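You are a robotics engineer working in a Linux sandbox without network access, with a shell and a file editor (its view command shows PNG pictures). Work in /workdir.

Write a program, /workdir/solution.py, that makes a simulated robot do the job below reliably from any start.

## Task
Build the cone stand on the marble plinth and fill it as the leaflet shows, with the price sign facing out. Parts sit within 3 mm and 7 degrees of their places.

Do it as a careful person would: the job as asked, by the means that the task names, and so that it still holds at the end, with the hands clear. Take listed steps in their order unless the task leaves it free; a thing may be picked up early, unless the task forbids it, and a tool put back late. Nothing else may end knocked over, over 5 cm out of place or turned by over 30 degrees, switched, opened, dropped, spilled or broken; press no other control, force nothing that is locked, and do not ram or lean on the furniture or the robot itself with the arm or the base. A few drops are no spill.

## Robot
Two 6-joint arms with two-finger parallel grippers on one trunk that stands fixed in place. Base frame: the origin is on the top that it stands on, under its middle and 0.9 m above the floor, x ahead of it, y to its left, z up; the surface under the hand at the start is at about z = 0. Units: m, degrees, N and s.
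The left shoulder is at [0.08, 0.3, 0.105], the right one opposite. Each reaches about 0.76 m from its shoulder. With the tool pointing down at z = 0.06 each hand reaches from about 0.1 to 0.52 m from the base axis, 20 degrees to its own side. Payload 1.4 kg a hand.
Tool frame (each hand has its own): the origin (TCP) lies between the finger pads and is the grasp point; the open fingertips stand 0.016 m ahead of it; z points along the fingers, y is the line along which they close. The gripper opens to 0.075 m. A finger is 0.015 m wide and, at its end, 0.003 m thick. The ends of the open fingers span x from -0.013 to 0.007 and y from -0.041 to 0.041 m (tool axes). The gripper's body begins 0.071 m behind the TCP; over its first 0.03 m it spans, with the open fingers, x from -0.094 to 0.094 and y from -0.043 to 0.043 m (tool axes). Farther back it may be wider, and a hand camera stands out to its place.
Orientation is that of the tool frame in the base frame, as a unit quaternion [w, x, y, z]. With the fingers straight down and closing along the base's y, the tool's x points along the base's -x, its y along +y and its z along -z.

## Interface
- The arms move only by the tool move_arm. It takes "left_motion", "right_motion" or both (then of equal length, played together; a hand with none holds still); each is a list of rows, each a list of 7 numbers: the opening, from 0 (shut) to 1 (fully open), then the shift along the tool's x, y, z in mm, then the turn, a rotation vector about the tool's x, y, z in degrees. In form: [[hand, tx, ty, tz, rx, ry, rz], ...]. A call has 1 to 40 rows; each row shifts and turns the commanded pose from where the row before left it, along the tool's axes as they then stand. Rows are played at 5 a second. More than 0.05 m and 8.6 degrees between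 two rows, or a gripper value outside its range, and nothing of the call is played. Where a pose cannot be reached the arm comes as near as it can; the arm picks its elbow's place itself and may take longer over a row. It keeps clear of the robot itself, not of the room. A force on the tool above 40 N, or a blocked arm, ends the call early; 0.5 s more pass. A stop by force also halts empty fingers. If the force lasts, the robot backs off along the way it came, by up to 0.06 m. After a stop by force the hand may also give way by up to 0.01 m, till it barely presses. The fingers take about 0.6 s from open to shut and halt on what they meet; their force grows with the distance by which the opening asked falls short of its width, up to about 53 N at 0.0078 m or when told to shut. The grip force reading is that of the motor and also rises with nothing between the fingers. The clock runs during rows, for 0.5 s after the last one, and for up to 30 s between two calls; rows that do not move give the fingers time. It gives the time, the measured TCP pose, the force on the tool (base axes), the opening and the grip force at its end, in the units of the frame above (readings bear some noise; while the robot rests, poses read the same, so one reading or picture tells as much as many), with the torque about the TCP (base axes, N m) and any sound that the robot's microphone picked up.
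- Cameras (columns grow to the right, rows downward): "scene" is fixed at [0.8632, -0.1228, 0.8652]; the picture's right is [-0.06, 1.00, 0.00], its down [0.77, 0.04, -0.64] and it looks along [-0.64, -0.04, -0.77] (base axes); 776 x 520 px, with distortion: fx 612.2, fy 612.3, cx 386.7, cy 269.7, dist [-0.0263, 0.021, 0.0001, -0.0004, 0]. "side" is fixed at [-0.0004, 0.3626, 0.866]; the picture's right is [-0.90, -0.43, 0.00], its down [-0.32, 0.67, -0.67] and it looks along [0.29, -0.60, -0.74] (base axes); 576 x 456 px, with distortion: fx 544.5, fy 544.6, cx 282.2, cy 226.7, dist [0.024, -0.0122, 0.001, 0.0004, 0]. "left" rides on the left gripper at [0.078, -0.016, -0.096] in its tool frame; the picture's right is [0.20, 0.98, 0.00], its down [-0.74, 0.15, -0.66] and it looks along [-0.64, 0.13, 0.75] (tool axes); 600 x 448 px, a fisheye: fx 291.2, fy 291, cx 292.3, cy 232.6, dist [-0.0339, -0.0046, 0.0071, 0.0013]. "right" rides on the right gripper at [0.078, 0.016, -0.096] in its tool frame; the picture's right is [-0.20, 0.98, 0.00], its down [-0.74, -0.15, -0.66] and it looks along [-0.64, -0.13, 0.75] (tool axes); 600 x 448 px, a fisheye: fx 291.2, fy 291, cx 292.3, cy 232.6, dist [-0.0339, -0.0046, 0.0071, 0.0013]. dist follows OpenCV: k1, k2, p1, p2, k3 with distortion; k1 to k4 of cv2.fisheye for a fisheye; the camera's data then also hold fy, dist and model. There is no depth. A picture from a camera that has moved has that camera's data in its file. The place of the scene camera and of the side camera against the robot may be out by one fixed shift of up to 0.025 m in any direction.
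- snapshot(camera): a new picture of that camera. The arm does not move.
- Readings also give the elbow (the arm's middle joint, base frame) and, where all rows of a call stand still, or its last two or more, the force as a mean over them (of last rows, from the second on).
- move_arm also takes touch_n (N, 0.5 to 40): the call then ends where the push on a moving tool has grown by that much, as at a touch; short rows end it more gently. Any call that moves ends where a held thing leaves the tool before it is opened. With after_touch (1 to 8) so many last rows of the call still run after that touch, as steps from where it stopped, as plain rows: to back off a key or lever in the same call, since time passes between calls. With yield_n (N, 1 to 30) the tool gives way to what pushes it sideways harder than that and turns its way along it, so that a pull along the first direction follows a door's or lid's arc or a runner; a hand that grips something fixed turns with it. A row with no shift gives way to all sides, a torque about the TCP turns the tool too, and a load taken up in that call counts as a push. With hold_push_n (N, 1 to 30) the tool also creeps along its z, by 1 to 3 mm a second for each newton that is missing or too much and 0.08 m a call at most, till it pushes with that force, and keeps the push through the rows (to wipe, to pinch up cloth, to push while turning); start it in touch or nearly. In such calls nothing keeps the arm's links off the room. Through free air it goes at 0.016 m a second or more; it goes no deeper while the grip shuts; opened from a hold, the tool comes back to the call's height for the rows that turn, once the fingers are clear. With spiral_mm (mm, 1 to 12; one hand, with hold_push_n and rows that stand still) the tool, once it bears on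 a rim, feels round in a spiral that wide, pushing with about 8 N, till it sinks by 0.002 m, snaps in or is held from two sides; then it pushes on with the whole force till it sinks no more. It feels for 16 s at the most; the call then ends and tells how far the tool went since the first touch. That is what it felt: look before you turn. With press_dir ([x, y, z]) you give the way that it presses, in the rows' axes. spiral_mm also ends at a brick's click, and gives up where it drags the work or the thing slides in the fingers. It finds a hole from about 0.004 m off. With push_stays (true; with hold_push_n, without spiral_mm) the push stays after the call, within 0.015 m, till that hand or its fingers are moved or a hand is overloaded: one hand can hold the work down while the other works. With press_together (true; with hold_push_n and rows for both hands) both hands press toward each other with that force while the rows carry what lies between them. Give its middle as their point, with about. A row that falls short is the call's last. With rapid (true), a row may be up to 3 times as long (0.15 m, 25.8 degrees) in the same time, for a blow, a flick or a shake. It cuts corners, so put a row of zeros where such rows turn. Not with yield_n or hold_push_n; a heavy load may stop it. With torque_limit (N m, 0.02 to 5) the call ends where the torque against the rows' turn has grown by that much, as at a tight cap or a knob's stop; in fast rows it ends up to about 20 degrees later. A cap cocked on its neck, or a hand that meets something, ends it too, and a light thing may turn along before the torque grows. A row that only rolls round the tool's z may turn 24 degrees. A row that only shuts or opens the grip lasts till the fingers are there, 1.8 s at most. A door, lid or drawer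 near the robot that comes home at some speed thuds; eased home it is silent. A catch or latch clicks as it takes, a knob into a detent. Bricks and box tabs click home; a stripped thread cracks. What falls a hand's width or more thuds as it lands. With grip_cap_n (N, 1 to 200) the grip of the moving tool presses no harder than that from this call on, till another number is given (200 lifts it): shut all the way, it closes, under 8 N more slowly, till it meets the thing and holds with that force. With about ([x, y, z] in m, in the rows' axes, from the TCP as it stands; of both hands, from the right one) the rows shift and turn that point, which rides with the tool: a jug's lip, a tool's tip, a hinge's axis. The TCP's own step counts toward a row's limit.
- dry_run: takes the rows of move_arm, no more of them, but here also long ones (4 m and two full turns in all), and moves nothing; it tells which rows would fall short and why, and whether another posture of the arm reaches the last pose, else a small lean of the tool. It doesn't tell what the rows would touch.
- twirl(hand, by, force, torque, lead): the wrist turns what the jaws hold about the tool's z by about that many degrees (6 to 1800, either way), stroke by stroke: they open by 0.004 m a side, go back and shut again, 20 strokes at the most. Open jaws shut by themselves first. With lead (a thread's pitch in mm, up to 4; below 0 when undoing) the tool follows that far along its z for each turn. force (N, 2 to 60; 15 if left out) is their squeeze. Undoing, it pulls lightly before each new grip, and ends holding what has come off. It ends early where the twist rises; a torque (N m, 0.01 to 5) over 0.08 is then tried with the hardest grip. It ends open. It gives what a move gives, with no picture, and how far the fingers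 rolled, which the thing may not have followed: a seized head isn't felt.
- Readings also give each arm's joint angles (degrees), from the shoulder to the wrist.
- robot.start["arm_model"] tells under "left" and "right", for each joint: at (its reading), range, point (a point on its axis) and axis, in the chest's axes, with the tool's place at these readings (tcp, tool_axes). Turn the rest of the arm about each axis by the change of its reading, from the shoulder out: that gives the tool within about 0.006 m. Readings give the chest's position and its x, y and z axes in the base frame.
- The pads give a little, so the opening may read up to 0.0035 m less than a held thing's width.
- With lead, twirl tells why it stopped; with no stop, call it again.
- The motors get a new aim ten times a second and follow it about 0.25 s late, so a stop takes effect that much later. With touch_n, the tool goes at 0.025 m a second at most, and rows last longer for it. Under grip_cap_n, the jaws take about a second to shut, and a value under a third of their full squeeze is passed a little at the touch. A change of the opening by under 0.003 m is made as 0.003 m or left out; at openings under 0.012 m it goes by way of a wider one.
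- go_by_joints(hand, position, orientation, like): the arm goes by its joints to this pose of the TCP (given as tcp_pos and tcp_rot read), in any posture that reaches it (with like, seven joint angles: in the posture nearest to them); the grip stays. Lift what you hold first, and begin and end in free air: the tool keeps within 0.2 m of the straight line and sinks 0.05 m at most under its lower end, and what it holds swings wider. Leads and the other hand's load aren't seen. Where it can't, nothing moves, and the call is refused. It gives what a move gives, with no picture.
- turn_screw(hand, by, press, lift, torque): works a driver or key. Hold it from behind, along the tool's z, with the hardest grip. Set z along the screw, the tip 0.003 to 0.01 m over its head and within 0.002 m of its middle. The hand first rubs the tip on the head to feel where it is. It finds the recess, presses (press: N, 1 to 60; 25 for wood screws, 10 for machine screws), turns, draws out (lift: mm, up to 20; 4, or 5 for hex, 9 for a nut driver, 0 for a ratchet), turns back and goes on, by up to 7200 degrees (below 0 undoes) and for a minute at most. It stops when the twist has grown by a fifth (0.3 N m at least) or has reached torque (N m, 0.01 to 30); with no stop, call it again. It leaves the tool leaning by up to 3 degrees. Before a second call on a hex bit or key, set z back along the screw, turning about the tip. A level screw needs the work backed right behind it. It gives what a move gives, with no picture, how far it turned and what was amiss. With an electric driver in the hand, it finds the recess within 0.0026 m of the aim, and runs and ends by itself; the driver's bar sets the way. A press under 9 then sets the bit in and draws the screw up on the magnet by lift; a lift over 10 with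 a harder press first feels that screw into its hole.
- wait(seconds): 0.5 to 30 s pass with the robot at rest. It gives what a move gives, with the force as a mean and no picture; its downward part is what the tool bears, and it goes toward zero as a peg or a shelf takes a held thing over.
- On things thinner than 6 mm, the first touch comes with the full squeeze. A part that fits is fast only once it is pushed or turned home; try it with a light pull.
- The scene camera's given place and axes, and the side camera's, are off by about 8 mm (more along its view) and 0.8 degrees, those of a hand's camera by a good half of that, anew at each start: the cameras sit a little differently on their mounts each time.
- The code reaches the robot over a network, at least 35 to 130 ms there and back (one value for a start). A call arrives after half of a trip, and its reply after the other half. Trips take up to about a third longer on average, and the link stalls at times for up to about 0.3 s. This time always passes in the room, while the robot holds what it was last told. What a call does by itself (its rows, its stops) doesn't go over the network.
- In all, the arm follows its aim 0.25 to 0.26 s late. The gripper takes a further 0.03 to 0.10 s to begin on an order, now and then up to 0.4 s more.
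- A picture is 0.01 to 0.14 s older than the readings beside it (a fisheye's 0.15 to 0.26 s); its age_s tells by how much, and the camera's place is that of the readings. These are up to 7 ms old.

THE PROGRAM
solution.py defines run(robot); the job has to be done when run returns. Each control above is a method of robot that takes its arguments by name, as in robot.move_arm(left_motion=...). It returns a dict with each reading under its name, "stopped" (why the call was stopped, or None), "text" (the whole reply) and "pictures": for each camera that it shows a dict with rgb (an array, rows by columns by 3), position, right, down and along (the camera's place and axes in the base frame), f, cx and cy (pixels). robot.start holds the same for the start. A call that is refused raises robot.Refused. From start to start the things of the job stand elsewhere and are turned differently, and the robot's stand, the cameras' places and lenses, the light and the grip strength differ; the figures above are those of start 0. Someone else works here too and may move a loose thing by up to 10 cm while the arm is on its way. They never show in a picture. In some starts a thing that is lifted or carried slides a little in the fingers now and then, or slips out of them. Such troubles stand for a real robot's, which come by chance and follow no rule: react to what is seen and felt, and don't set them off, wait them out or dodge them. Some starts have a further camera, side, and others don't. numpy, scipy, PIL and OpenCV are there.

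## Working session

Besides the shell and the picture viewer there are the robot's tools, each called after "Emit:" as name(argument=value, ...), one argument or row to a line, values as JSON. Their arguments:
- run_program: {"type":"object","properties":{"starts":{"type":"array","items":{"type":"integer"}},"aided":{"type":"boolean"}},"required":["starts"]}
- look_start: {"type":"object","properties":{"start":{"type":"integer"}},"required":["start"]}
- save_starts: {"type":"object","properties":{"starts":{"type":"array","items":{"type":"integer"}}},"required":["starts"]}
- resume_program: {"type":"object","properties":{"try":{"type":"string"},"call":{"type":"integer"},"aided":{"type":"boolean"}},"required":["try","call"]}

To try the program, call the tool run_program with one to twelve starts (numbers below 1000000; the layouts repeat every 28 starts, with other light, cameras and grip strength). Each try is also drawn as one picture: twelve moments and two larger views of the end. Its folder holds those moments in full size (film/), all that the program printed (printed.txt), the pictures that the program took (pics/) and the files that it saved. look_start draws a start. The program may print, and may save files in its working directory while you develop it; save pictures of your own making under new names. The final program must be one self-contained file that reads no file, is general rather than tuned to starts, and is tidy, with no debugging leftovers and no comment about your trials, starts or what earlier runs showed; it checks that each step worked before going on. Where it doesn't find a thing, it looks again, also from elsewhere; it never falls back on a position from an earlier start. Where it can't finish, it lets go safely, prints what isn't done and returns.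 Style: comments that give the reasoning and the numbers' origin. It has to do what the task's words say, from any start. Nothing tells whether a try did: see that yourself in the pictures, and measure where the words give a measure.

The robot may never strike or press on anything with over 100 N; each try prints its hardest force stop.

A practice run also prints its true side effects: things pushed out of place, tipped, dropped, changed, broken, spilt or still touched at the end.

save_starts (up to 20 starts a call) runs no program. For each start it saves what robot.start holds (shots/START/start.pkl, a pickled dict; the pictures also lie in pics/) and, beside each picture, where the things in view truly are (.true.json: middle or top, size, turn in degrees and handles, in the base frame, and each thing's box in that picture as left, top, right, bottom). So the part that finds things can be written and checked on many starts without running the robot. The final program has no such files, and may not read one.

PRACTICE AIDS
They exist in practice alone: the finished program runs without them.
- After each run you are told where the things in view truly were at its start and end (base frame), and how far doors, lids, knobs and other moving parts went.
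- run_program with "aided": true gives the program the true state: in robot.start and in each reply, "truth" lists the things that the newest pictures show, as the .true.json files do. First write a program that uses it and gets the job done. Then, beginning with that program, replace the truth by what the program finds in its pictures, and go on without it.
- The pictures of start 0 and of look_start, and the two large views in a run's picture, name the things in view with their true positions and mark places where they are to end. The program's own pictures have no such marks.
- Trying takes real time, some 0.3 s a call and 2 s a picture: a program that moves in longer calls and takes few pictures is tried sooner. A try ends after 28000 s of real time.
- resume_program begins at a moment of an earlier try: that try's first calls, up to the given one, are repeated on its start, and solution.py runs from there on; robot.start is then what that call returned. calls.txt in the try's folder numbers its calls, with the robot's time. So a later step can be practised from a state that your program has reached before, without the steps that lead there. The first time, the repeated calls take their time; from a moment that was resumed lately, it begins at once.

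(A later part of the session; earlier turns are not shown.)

View /workdir/v/m.png

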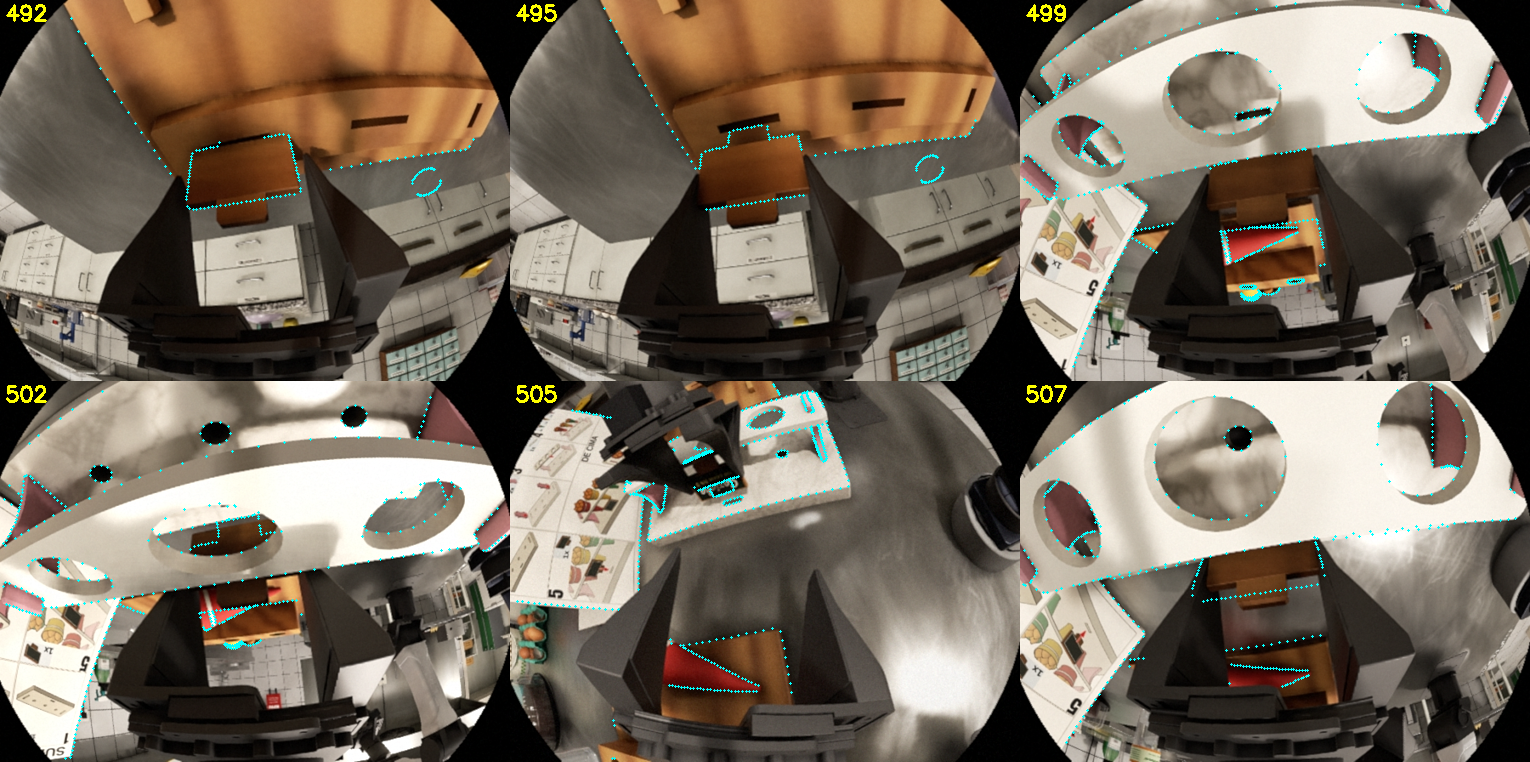

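```bash
cd /workdir && ls && wc -l src/*.py && cat mk.sh && cat src/p1*.py src/p2*.py src/p3*.py
```

```text
__pycache__
a1.py
a2.py
a3.py
a4.py
a5.py
ana.py
cal18.pkl
cm.py
dev
dv.py
e1.py
ed.py
fake.py
geo.py
kin0.py
mk.sh
mkr.py
mont.py
pics
rp.py
runs
sb.py
sh.py
shots
sim.py
solution.py
src
src_v1
src_v2
src_v3
src_v4
src_v5
src_v6
start0
t1.py
t10.py
t11.py
t12.py
t13.py
t14.py
t15.py
t16.py
t17.py
t18.py
t19.py
t2.py
t20.py
t21.py
t22.py
t23.py
t24.py
t25.py
t26.py
t27.py
t28.py
t29.py
t3.py
t30.py
t31.py
t32.py
t33.py
t34.py
t35.py
t36.py
t37.py
t4.py
t5.py
t6.py
t7.py
t8.py
t9.py
tr.py
v
zm.py
   203 src/p1_maths.py
   292 src/p2_shapes.py
   292 src/p3_belief.py
   400 src/p4_vision.py
   254 src/p5_plan.py
   191 src/p6_move.py
   466 src/p7_job.py
  2098 total
#!/bin/bash
cd /workdir; cat src/p*.py dev/hook.py dev/$1.py > solution.py; python -m py_compile solution.py && wc -l solution.py
"""Build the cone stand on the marble plinth and fill it as the leaflet shows.

The leaflet's steps: two uprights into the plinth's end slots, the shelf onto their tabs, the
red, yellow and green cone into the shelf (left to right, seen from the sign's side), and last
the price sign into its slot with the text facing out.

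The arms read their own pose wrong by several degrees, while the slots leave half a millimetre
of play. So the program fits the outlines of the known shapes to the hand cameras' pictures and
feeds them to one Kalman filter, which learns the errors of both arms together with the places
of all things. Grasps, views and paths are planned on that estimate, and every pick and every
placing is checked in new pictures.

Lengths are in mm and angles in radians; the robot's interface is converted where it is called.
"""
import collections
import copy
import itertools

import cv2
import numpy as np
from numpy.linalg import inv, norm
from scipy.spatial.transform import Rotation

DEG = np.pi / 180
X, Y, Z = np.eye(3)
EYE = np.eye(4)
RANDOM = np.random.default_rng(1)


class Trouble(Exception):
    """A step did not work; the message says what is amiss."""
    weight = 1  # how much it counts toward giving up


class NotFound(Trouble):
    """A search of the whole table was in vain."""
    weight = 4


# ---------------------------------------------------------------- poses
# Poses are 4 x 4 matrices. All helpers also take stacks of them.

def rotation(vector):
    vector = np.array(vector, float)
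    return Rotation.from_rotvec(vector.reshape(-1, 3)).as_matrix().reshape(*vector.shape[:-1], 3, 3)


def pose(R, p):
    R, p = np.asarray(R, float), np.asarray(p, float)
    T = np.zeros(np.broadcast_shapes(R.shape[:-2], p.shape[:-1]) + (4, 4))
    T[..., :3, :3], T[..., :3, 3], T[..., 3, 3] = R, p, 1
    return T


def shift(x, y, z):
    return pose(np.eye(3), np.stack(np.broadcast_arrays(x, y, z), -1))


def turn(axis, angle):
    return pose(rotation(np.multiply.outer(angle, axis)), np.zeros(3))


def motion(step):
    """The pose that a six-vector (shift, rotation vector) stands for."""
    step = np.asarray(step, float)
    return pose(rotation(step[..., 3:]), step[..., :3])


def step_between(A, B):
    """The six-vector that takes pose A to pose B, in A's own axes."""
    D = inv(A) @ B
    return np.r_[D[:3, 3], Rotation.from_matrix(D[:3, :3]).as_rotvec()]


def adjoint(T):
    """Converts a small step in T's own axes into the same motion in the outer axes."""
    R = T[:3, :3]
    return np.block([[R, np.cross(T[:3, 3], R.T).T], [np.zeros((3, 3)), R]])


def moved(T, points):
    return points @ np.swapaxes(T[..., :3, :3], -1, -2) + T[..., None, :3, 3]


def unit(v):
    return v / np.maximum(norm(v, axis=-1, keepdims=True), 1e-9)


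def dot(a, b):
    return np.einsum('...i,...i', a, b)


def spread(shift_mm, turn_deg):
    """Standard deviations of a pose, each given for all three axes or axis by axis."""
    return np.r_[np.broadcast_to(shift_mm, 3), np.broadcast_to(turn_deg, 3) * DEG]


def straight(A, B, step_mm=12, step_deg=4):
    """Poses on the straight way from A to B, both included."""
    step = step_between(A, B)
    count = int(max(norm(step[:3]) / step_mm, norm(step[3:]) / (step_deg * DEG))) + 1
    return A @ motion(np.linspace(0, 1, count + 1)[:, None] * step)


# ---------------------------------------------------------------- the arm's build
# Link lengths and joint ranges are those of robot.start["arm_model"], with each joint's zero
# moved so that all joints at zero make the offsets below line up with the base axes.

JOINT_AXES = np.array([Z, Y, Y, Y, X, Z])
LINKS = np.array([[0, 0, 0], [20, 0, 0], [0, 0, 264], [245, 0, 60], [0, 0, -74], [0, 0, 0]], float)
FLANGE = pose(np.diag([-1, 1, -1]), [-44, 0, -166.3])
JOINT_LOW = np.array([-148, -88, -88, -178, -88, -118]) * DEG
JOINT_HIGH = np.array([148, 118, 85, -2, 88, 118]) * DEG
SHOULDERS = {'left': shift(60, 300, 105), 'right': shift(60, -300, 105)}


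def link_frames(base, q):
    """The frames of the six joints and of the tool, (..., 7, 4, 4)."""
    T, frames = base, []
    for joint, (axis, link) in enumerate(zip(JOINT_AXES, LINKS)):
        T = T @ pose(rotation(q[..., joint, None] * axis), link)
        frames.append(T)
    return np.stack(frames + [T @ FLANGE], -3)


def joint_angles(base, tool):
    """Joint angles for tool poses, in closed form; NaN where the arm is too short.

    The last two axes meet in a point of the arm's upright plane, which gives the first joint.
    The tool's z then gives the wrist's pitch and yaw, and a triangle shoulder and elbow."""
    T = inv(base) @ tool @ inv(FLANGE)
    x, y, z = np.moveaxis(T[..., :3, 3], -1, 0)
    heading = np.arctan2(y, x)
    R = rotation(-heading[..., None] * Z) @ T[..., :3, :3]
    yaw = -np.arcsin(np.clip(R[..., 1, 2], -1, 1))
    pitch = np.arctan2(R[..., 0, 2], R[..., 2, 2])
    roll = np.arctan2(R[..., 1, 0], R[..., 1, 1])
    out = np.hypot(x, y) - LINKS[1, 0] - LINKS[4, 2] * np.sin(pitch)
    up = z - LINKS[4, 2] * np.cos(pitch)
    upper, fore = norm(LINKS[2]), norm(LINKS[3])
    cosine = (out ** 2 + up ** 2 - upper ** 2 - fore ** 2) / (2 * upper * fore)
    bend = np.where(abs(cosine) <= 1, np.arccos(np.clip(cosine, -1, 1)), np.nan)
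    shoulder = np.arctan2(out, up) - np.arctan2(fore * np.sin(bend), upper + fore * np.cos(bend))
    elbow = bend - np.arctan2(LINKS[3, 0], LINKS[3, 2])
    return np.stack([heading, shoulder, elbow, pitch - shoulder - elbow, yaw, roll], -1)


def joint_room(q):
    """How far the tightest joint is from its end; a nearly straight elbow counts as an end."""
    straight_elbow = 12 * DEG - np.arctan2(LINKS[3, 0], LINKS[3, 2])
    room = np.minimum(np.minimum(q - JOINT_LOW, JOINT_HIGH - q).min(-1), q[..., 2] - straight_elbow)
    return np.nan_to_num(room, nan=-1)


def weight_torques(frames):
    """Torque (N m) of the arm's own weight about each joint; the masses (kg) are rough guesses
    that only set the shape of the sag, whose size the filter learns."""
    p = frames[:, :3, 3] / 1000
    axes = np.einsum('jab,jb->ja', frames[:6, :3, :3], JOINT_AXES)
    masses = [(1, 1.2, (p[1] + p[2]) / 2), (2, 1.0, (p[2] + p[3]) / 2), (3, 0.4, p[4]),
              (5, 0.9, p[5] - 0.06 * axes[5])]
    torques = np.zeros(6)
    for last, mass, centre in masses:
        torques[:last + 1] += dot(np.cross(centre - p[:last + 1], -9.8 * mass * Z), axes[:last + 1])
    return torques


# The robot's bulk as balls (x, y, z, radius), for clearance and for what hides what. The sizes
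# are those of the task's description, filled in from pictures of one hand taken by the other.
GAP_OPEN = 75.0
FINGER_SECTIONS = [(13.5, -2, 3), (8, -7, 3.5), (2, -12, 4), (-5, -18, 5), (-13, -26, 6.5),
                   (-22, -35, 9.5), (-33, -47, 14), (-45, -66, 19), (-58, -92, 23)]  # z, back, thick
FINGER = np.array([(x, thick / 2, z, thick / 2 + 0.3) for z, back, thick in FINGER_SECTIONS
                   for x in np.linspace(back + thick / 2, 8 - thick / 2,
                                        int((8 - back) / max(6, 1.2 * thick)) + 1)]
                  + [(4, thick - 4, z, 4.5) for z, back, thick in FINGER_SECTIONS[-4:]])
PALM = np.array([(x, y, -78, 18) for x in (-74, -52, -30, -9) for y in (-25, 0, 25)]
                + [(-44, 0, z, 33) for z in (-105, -135, -165)]
                + [(x, 0, -118, 12) for x in (0, 20, 40, 60)] + [(90, 0, -113, 24)], float)
ARM_BALLS = ([(0, (0, 0, z), 42) for z in (-70, -30)]
             + [(1, (0, 0, z), 40) for z in np.linspace(0, 264, 7)]
             + [(2, (x, 0, 60), 36) for x in np.linspace(10, 245, 7)]
             + [(3, (0, 0, -40), 38), (3, (30, 0, -74), 38), (3, (65, 0, -74), 38)])  # frame, centre, radius


def hand_balls(side, gap):
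    """The balls of a hand in its tool frame; the fingers come first."""
    finger = FINGER + [0, gap / 2, 0, 0]
    palm = PALM.copy()
    palm[:, 1] += (-16 if side == 'left' else 16) * np.clip((palm[:, 0] + 9) / 99, 0, 1)
    return np.vstack([finger, finger * [1, -1, 1, 1], palm])


def arm_balls(frames):
    index, centres, radii = (np.array(column) for column in zip(*ARM_BALLS))
    at = moved(frames[..., index, :, :], centres[:, None, :].astype(float))[..., 0, :]
    return np.concatenate([at, np.broadcast_to(radii[:, None], at.shape[:-1] + (1,))], -1)


def moved_balls(T, balls):
    at = moved(T, balls[:, :3])
    return np.concatenate([at, np.broadcast_to(balls[:, 3:], at.shape[:-1] + (1,))], -1)


# ---------------------------------------------------------------- the things' shapes
# All measures were fitted to pictures of the parts from many sides.

WHITE, DARK, WOOD, PINK, RED, YELLOW, GREEN = range(7)
ON_EDGE = turn(X, 90 * DEG)  # stands an outline up: its second axis becomes z


class Solid:
    """An outline with holes and its distance field. It is extruded to its thickness, or,
    without one, turned about its second axis."""

    def __init__(self, rings, thickness=None, frame=EYE):
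        self.rings = [np.array(ring, float) for ring in rings]
        self.thickness, self.frame = thickness, frame
        low, high = self.rings[0].min(0), self.rings[0].max(0)
        half = thickness / 2 if thickness else high[0]
        self.low, self.high = np.r_[low, -half], np.r_[high, half]
        self.pixel, self.corner = max(0.25, (high - low).max() / 600), low - 12
        mask = np.zeros(((high - low + 24) / self.pixel).astype(int)[::-1], np.uint8)
        cv2.fillPoly(mask, [np.rint((ring - self.corner) / self.pixel * 16).astype(np.int32)
                            for ring in self.rings], 1, shift=4)
        self.field = self.pixel * (cv2.distanceTransform(1 - mask, cv2.DIST_L2, 5)
                                   - cv2.distanceTransform(mask, cv2.DIST_L2, 5))

    def box_distance(self, points):
        beyond = np.maximum(self.low - points, points - self.high)
        return norm(np.maximum(beyond, 0), axis=-1) + np.minimum(beyond.max(-1), 0)

    def distance(self, points):
        """Signed distance of points given in the solid's own frame."""
        u, v, w = np.moveaxis(points, -1, 0)
        if not self.thickness:
            u = np.hypot(u, w)
        rows, columns = self.field.shape
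        flat = self.field[np.clip((v - self.corner[1]) / self.pixel + 0.5, 0, rows - 1).astype(int),
                          np.clip((u - self.corner[0]) / self.pixel + 0.5, 0, columns - 1).astype(int)]
        if self.thickness:
            deep = abs(w) - self.thickness / 2
            flat = np.where((flat > 0) & (deep > 0), np.hypot(flat, deep), np.maximum(flat, deep))
        return np.maximum(flat, self.box_distance(points))

    def blocks(self, eye, points):
        """Which of the sight lines from the eye to the points pass through the solid."""
        ray = points - eye
        ends = (np.array([self.low, self.high])[:, None] - eye) / np.where(ray == 0, 1e-9, ray)
        enter = np.maximum(ends.min(0).max(-1), 0)
        leave = np.minimum(ends.max(0).min(-1), 1 - 1.5 / norm(ray, axis=-1))
        hit = enter < leave
        along = np.linspace(enter[hit], leave[hit], 14)[1:-1, :, None]
        hit[hit] = self.distance(eye + along * ray[hit]).min(0, initial=1) < -0.5
        return hit

    def balls(self):
        """Balls that fill the solid, for its clearance while it is carried."""
        if not self.thickness:
            heights = np.linspace(self.low[1] + 2, self.high[1] - 8, 14)
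            centres = np.outer(heights, Y)
            radii = np.maximum(-self.distance(centres), 2) + 1
        else:
            half = self.thickness / 2
            axes = [np.linspace(low + half, high - half, int((high - low) / (3.5 * half)) + 2)
                    for low, high in zip(self.low[:2], self.high[:2])]
            centres = np.array(list(itertools.product(*axes, [0])))
            centres = centres[self.distance(centres) < 1]
            radii = np.full(len(centres), half)
        return np.c_[moved(self.frame, centres), radii]


def disc(radius, x=0, y=0):
    angles = np.linspace(0, 2 * np.pi, 64, endpoint=False)
    return radius * np.c_[np.cos(angles), np.sin(angles)] + [x, y]


def oblong(width, height, x=0, y=0, corner=0):
    """A rectangle, counter-clockwise, with rounded corners if a radius is given."""
    signs = np.array([(1, 1), (-1, 1), (-1, -1), (1, -1)])
    centres = signs * [width / 2 - corner, height / 2 - corner] + [x, y]
    return np.repeat(centres, 16, 0) + disc(corner) if corner else centres


def mirrored(half):
    """The whole outline of a right half that is listed from bottom to top."""
    half = np.array(half, float)
    return np.vstack([half, half[::-1] * [-1, 1]])


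def block(size, centre):
    return Solid([oblong(*size[:2])], size[2], shift(*centre))


# When an edge shows: as part of the silhouette; the same, but not beyond a face that is seen at a
# glancing angle; whenever its face shows; the same, even at a glancing angle; or as the
# silhouette of its wall alone, while the face is turned away.
SILHOUETTE, NOT_GLANCING, WITH_FACE, EVEN_GLANCING, WITHOUT_FACE = range(5)


def ring_edges(ring, spacing, frame, level, face, colour, when, hole=False):
    """Samples along a ring that lies at a level of a frame, on a face that looks up or down.

    A row holds the point, the normal of that face, the normal of the wall beside it, when the
    edge shows, and its inner colour."""
    sides = np.roll(ring, -1, 0) - ring
    lengths = norm(sides, axis=1)
    ends = np.cumsum(lengths)
    count = max(int(ends[-1] / spacing), 8)
    arcs = (np.arange(count) + 0.5) * ends[-1] / count
    side = np.searchsorted(ends, arcs)
    along = unit(sides)
    points = ring[side] + along[side] * (arcs - ends[side] + lengths[side])[:, None]
    sharp = ring[dot(along, np.roll(along, 1, 0)) < 0.85]
    keep = norm(points[:, None] - sharp, axis=2).min(1, initial=9) > 1.2  # corners blur
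    walls = np.c_[along[side, 1], -along[side, 0], np.zeros(count)] * (-1 if hole else 1)
    return np.c_[moved(frame, np.c_[points, np.full(count, level)]),
                 np.tile(face * frame[:3, 2], (count, 1)), walls @ frame[:3, :3].T,
                 np.full(count, when), np.full(count, colour)][keep]
< truncated lines 406-545 >
...6.5, 36.5, 0, 6.75), 2.2, ON_EDGE, 3, 1, DARK, EVEN_GLANCING)
    return Shape(WOOD, [body], [wood, corner_edges(body, WOOD), panel],
                 [shift(0, 0, 3) @ turn(X, way * 90 * DEG) for way in (1, -1)], roughness=0.25)


BOARD_TOP, HOLDER_TOP = 10, 24
RACK_X, RACK_HOLES, RACK_TOP = -30, (0, -85, 85), 60


def parts_board_shape():
    """A board with a slotted holder for the uprights and the sign, and two bearers for the shelf."""
    base = block((260, 280, BOARD_TOP), (0, 0, BOARD_TOP / 2))
    holder = Solid([oblong(50, 250, corner=3), oblong(26, 8, 0, 100), oblong(8, 42, 0, 10), oblong(8, 42, 0, -80)],
                   14, shift(70, 0, 17))
    return Shape(WOOD, [base, holder] + [block((70, 10, 14), (-50, y, 17)) for y in (-95, 95)],
                 [solid_edges(base, 9, WOOD)], roughness=0.5)


def cone_board_shape():
    """A board with a rack, whose three holes look black."""
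    base = block((260, 280, BOARD_TOP), (0, 0, BOARD_TOP / 2))
    rack = Solid([oblong(56, 250)] + [disc(14.5, 0, y) for y in RACK_HOLES], 50, shift(RACK_X, 0, 35))
    holes = [ring_edges(disc(14.5, RACK_X, y), 4, EYE, RACK_TOP, 1, DARK, WITH_FACE) for y in RACK_HOLES]
    return Shape(WOOD, [base, rack], [solid_edges(base, 9, WOOD)] + holes, roughness=0.5)


def leaflet_shape():
    """A card that leans back on a stand and faces -y."""
    card = Solid([oblong(420, 300, 0, 150)], 3, shift(0, -95.5, 5) @ turn(X, 60.3 * DEG))
    stand = Solid([[(-92, 0), (97, 0), (40, 225)]], 270, turn(Z, 90 * DEG) @ ON_EDGE)
    return Shape(WHITE, [card, stand], [solid_edges(card, 9, WHITE, faces=[1], when=WITH_FACE)], roughness=3)


def cap_shape():
    body = Solid([disc(16)], 14, shift(0, 0, 7))
    return Shape(WHITE, [body], [solid_edges(body, 2.5, WHITE)], roughness=1)


# ---------------------------------------------------------------- what is believed

class Belief:
    """A Kalman filter over the arms' errors and the things' poses.

    Each member keeps its own mean, takes corrections by nudge() and tells by sensitivity() how
    the filter's variables move it (as a motion in the base axes). The covariance is kept here."""

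    def __init__(self):
        self.members, self.cov = [], np.zeros((0, 0))

    def add(self, member, deviations):
        member.slot = slice(len(self.cov), len(self.cov) + len(deviations))
        self.members.append(member)
        self.cov = np.pad(self.cov, (0, len(deviations)))
        self.cov[member.slot, member.slot] = np.diag(np.square(deviations))

    def fade(self, member, kept, deviations):
        """Keeps only a share of what is known of each variable; the rest is new doubt."""
        self.cov[member.slot] *= np.reshape(kept, (-1, 1))
        self.cov[:, member.slot] *= kept
        self.cov[member.slot, member.slot] += np.diag((1 - np.square(kept)) * np.square(deviations))

    def relation(self, viewer, thing):
        """The thing's pose in the viewer's frame, and how the variables move it (in its axes)."""
        count, T = len(self.cov), thing.pose
        return inv(viewer.pose) @ T, adjoint(inv(T)) @ (thing.sensitivity(count) - viewer.sensitivity(count))

    def doubt(self, viewer, thing):
        """The same pose with its covariance."""
        T, H = self.relation(viewer, thing)
        return T, H @ self.cov @ H.T + np.diag(spread(0.02, 0.01) ** 2)

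    def surprise(self, viewer, thing, fit):
        """How far a fitted pose is from the believed one, in squared standard deviations."""
        T, cov = self.doubt(viewer, thing)
        away = step_between(fit.seen, T)
        return away @ np.linalg.solve(np.eye(6) + fit.information @ cov, fit.information @ away)

    def correct(self, viewer, thing, fit):
        """Takes in a fitted pose. The step is repeated, as first errors are far from linear."""
        total, seen, information = np.zeros(len(self.cov)), fit.seen, fit.information
        for _ in range(3):
            T, H = self.relation(viewer, thing)
            gain = self.cov @ H.T @ inv(np.eye(6) + information @ H @ self.cov @ H.T) @ information
            step = gain @ (H @ total - step_between(seen, T)) - total
            total += step
            for member in self.members:
                member.nudge(step[member.slot])
        self.cov -= gain @ H @ self.cov
        self.cov = (self.cov + self.cov.T) / 2


class Body:
    """A member of the filter with a pose in the frame of what carries it: an arm, a thing or the table."""

    def __init__(self, belief):
        self.belief, self.carrier, self.local = belief, None, None
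        belief.add(self, np.zeros(6))

    @property
    def known(self):
        return self.local is not None and (not isinstance(self.carrier, Body) or self.carrier.known)

    @property
    def pose(self):
        return self.carrier.pose @ self.local if self.carrier else self.local

    def scatter(self, deviations):
        """The covariance of the pose, for deviations along and about the carrier's axes."""
        A = np.kron(np.eye(2), self.local[:3, :3].T) * deviations
        return A @ A.T

    def hand_over(self, carrier, deviations):
        """Leaves the body where it is, but has something else carry it."""
        self.put(carrier, inv(carrier.pose) @ self.pose if carrier else self.pose, deviations)

    def loosen(self, deviations):
        self.belief.cov[self.slot, self.slot] += self.scatter(deviations)

    def put(self, carrier, local, deviations):
        self.carrier, self.local = carrier, local
        self.belief.fade(self, np.zeros(6), np.zeros(6))
        self.loosen(deviations)

    def nudge(self, step):
        if self.local is not None:
            self.local = self.local @ motion(step)

    def sensitivity(self, count):
        J = self.carrier.sensitivity(count) if self.carrier else np.zeros((6, count))
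        J[:, self.slot] += adjoint(self.pose)
        return J


class Thing(Body):
    """flat: it always stands level on the table.
    misses: in how many pictures it has failed to show since it was last seen.
    confirmed: a second picture has shown it where it was found.
    seats: the places that are made for it, and where it is looked for first.
    last_spot: where it was when it was last relied on, if it has gone astray since."""

    def __init__(self, belief, name, shape, flat):
        super().__init__(belief)
        self.name, self.shape, self.flat = name, shape, flat
        self.misses, self.confirmed, self.seats, self.last_spot = 0, False, [], None

    @property
    def held(self):
        return isinstance(self.carrier, Arm)

    @property
    def balls(self):
        return moved_balls(self.pose, self.shape.balls)

    @property
    def is_sure(self):
        """Whether it can be relied on to be where it is believed; one poor picture is forgiven."""
        return self.known and self.confirmed and self.misses < 2

    @property
    def leeway(self):
        """What a nudge or a slide may change. Between the pads, a plate can only move within
        their plane; a round thing can also roll a little."""
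        if self.flat:
            return spread((4, 4, 0), (0, 0, 2))
        across = (0.03 if self.shape.solids[0].thickness else 0.4) if self.held else 1
        return spread(3, 500 / self.shape.size) * [1, across, 1, across, 1, across]

    @property
    def last_place(self):
        """Where a search should begin; None for a thing that has never been seen for sure."""
        return self.pose[:2, 3] if self.known and (self.confirmed or self.carrier) else self.last_spot

    def lose(self):
        self.last_spot, self.carrier, self.local = self.last_place, None, None
        self.misses, self.confirmed = 0, False


class Arm:
    """An arm as it truly stands: its joint readings plus the errors that the filter learns."""
    BASE, OFFSET, SAG, PLAY, MOUNT = (slice(i, i + 6) for i in range(0, 30, 6))
    # The task gives 2 to 6 degrees for the hand, and about 5 mm and 0.5 degrees for its camera.
    # PLAY is backlash and all else that changes from one posture to the next.
    DEVIATIONS = np.r_[spread(4, 1.2), np.array([1, 1.5, 1.5, 2, 2, 4]) * DEG,
                       np.array([0, 0.15, 0.2, 1, 1, 0]) * DEG,
                       np.array([0.12, 0.1, 0.1, 0.15, 0.15, 0.2]) * DEG, spread((4, 4, 9), 0.4)]

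    def __init__(self, belief, side, start):
        self.belief, self.side = belief, side
        self.errors = np.zeros(30)
        belief.add(self, self.DEVIATIONS)
        self.q, self.held = None, None
        self.setbacks = []  # tool poses at which a step has failed
        self.take(start)
        self.command, self.grip = self.read, min(self.gap / GAP_OPEN, 1)
        self.camera = HandCamera(self, start['pictures'][side])

    def take(self, reply):
        """Takes over the readings of a reply."""
        w, x, y, z = reply[self.side + '_tcp_rot']
        self.read = pose(Rotation.from_quat([x, y, z, w]).as_matrix(),
                         np.multiply(reply[self.side + '_tcp_pos'], 1000))
        self.gap = 1000 * reply[self.side + '_finger_gap']
        q = joint_angles(SHOULDERS[self.side], self.read)
        if np.isnan(q).any():  # rounding can put a stretched arm just out of its own reach
            q = np.delete(reply[self.side + '_joint angles'], 2) * DEG - np.array([0, 0, 90, 90, 90, 0]) * DEG
            q *= [-1, 1, 1, 1, 1, 1] if self.side == 'left' else [1, 1, 1, 1, -1, -1]
        if self.q is not None:
            change = np.maximum(abs(q - self.q) - 0.05 * DEG, 0)  # less is the readings' rounding
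            kept = np.ones(30)
            kept[self.PLAY] = np.exp(-change / (1.5 * DEG) - norm(change) / (20 * DEG))
            self.errors *= kept
            self.belief.fade(self, kept, self.DEVIATIONS)
        self.q = q
        self.nudge(0)

    def strain(self, times):
        """Forgets the play, and allows so many times more of it: a touch bends the arm unseen."""
        kept = np.ones(30)
        kept[self.PLAY] = 0
        self.belief.fade(self, kept, times * self.DEVIATIONS)
        self.nudge(self.errors * (kept - 1))

    def nudge(self, step):
        self.errors += step
        self.base = SHOULDERS[self.side] @ motion(self.errors[self.BASE])
        self.frames = link_frames(self.base, self.q + self.joint_errors(self.q))
        self.pose = self.frames[6]

    def joint_errors(self, q):
        torques = weight_torques(link_frames(EYE, q))
        return self.errors[self.OFFSET] + self.errors[self.SAG] * torques + self.errors[self.PLAY]

    def sensitivity(self, count, frames=None):
        frames = self.frames if frames is None else frames
        axes = np.einsum('jab,jb->ja', frames[:6, :3, :3], JOINT_AXES)
        joints = np.c_[np.cross(frames[:6, :3, 3], axes), axes].T
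        J = np.zeros((6, count))
        J[:, self.slot] = np.c_[adjoint(self.base), joints, joints * weight_torques(frames), joints,
                                np.zeros((6, 6))]
        return J

    def posture(self, tool):
        """The true joint angles that put the tool at these poses."""
        return joint_angles(self.base, tool)

    def room(self, posture):
        """How far these postures are from the joints' ends, which hold for the readings."""
        return joint_room(posture - self.errors[self.OFFSET])

    def reading_for(self, posture):
        """What the tool's pose will read in this true posture."""
        return link_frames(SHOULDERS[self.side], posture - self.joint_errors(posture))[6]

    def balls(self):
        return np.vstack([moved_balls(self.pose, hand_balls(self.side, self.gap)), arm_balls(self.frames)])


class Camera:
    """A lens in the model of cv2.fisheye: the radius in the picture is a polynomial of the angle."""

    def __init__(self, name, shot):
        self.name = name
        self.given = pose(np.array([shot['right'], shot['down'], shot['along']]).T, np.multiply(shot['position'], 1000))
        self.focal = np.array([shot['f'], shot['fy']], np.float32)
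        self.centre = np.array([shot['cx'], shot['cy']], np.float32)
        self.size = np.array(shot['rgb'].shape[1::-1])
        self.bend, self.rim = np.array(shot['dist'], np.float32), 307  # a fisheye is black from 314 px out
        if shot['model'] != 'fisheye':  # over its narrow field, an ordinary lens fits the same model
            angles = np.linspace(0.01, 0.8, 50)
            flat, (k1, k2) = np.tan(angles), shot['dist'][:2]
            stretch = flat * (1 + k1 * flat ** 2 + k2 * flat ** 4) / angles - 1
            self.bend = np.linalg.lstsq(angles[:, None] ** [2, 4, 6, 8], stretch)[0].astype(np.float32)
            self.rim = np.inf

    def project(self, points):
        points = np.asarray(points, np.float32)
        off_axis = np.hypot(points[..., 0], points[..., 1]) + 1e-9
        angle = np.arctan2(off_axis, points[..., 2])
        square, k = np.minimum(angle * angle, 2), self.bend
        scale = angle * (1 + square * (k[0] + square * (k[1] + square * (k[2] + square * k[3])))) / off_axis
        return points[..., :2] * scale[..., None] * self.focal + self.centre

    def rays(self, pixels):
        flat = (pixels - self.centre) / self.focal
        angles = np.linspace(0, 1.4, 200)
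        radii = (self.project(np.c_[np.sin(angles), 0 * angles, np.cos(angles)])[:, 0]
                 - self.centre[0]) / self.focal[0]
        angle = np.interp(norm(flat, axis=-1), radii, angles)
        return np.c_[unit(flat) * np.sin(angle)[:, None], np.cos(angle)]

    def resolves(self, shape, poses):
        """Whether a shape at these poses in the camera's frame spans enough pixels to be told."""
        return self.focal[0] * shape.size > 40 * norm(poses[..., :3, 3], axis=-1)

    def covers(self, pixels):
        """Which pixels lie well inside the picture."""
        u, v = pixels[..., 0], pixels[..., 1]
        return ((u > 3) & (v > 3) & (u < self.size[0] - 4) & (v < self.size[1] - 4)
                & ((u - self.centre[0]) ** 2 + (v - self.centre[1]) ** 2 < self.rim ** 2))


class FixedCamera(Camera, Body):
    """The camera that overlooks the table; the task gives its place to about 2 cm and 0.8 degrees."""

    def __init__(self, belief, name, shot):
        Camera.__init__(self, name, shot)
        Body.__init__(self, belief)
        self.put(None, self.given, spread(15, 0.7))


class HandCamera(Camera):

    def __init__(self, arm, shot):
        super().__init__(arm.side, shot)
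        self.arm, self.given_mount = arm, inv(arm.read) @ self.given

    @property
    def mount(self):
        return self.given_mount @ motion(self.arm.errors[Arm.MOUNT])

    @property
    def pose(self):
        return self.arm.pose @ self.mount

    def sensitivity(self, count, frames=None):
        frames = self.arm.frames if frames is None else frames
        J = self.arm.sensitivity(count, frames)
        J[:, self.arm.slot][:, Arm.MOUNT] = adjoint(frames[6] @ self.mount)
        return J
```

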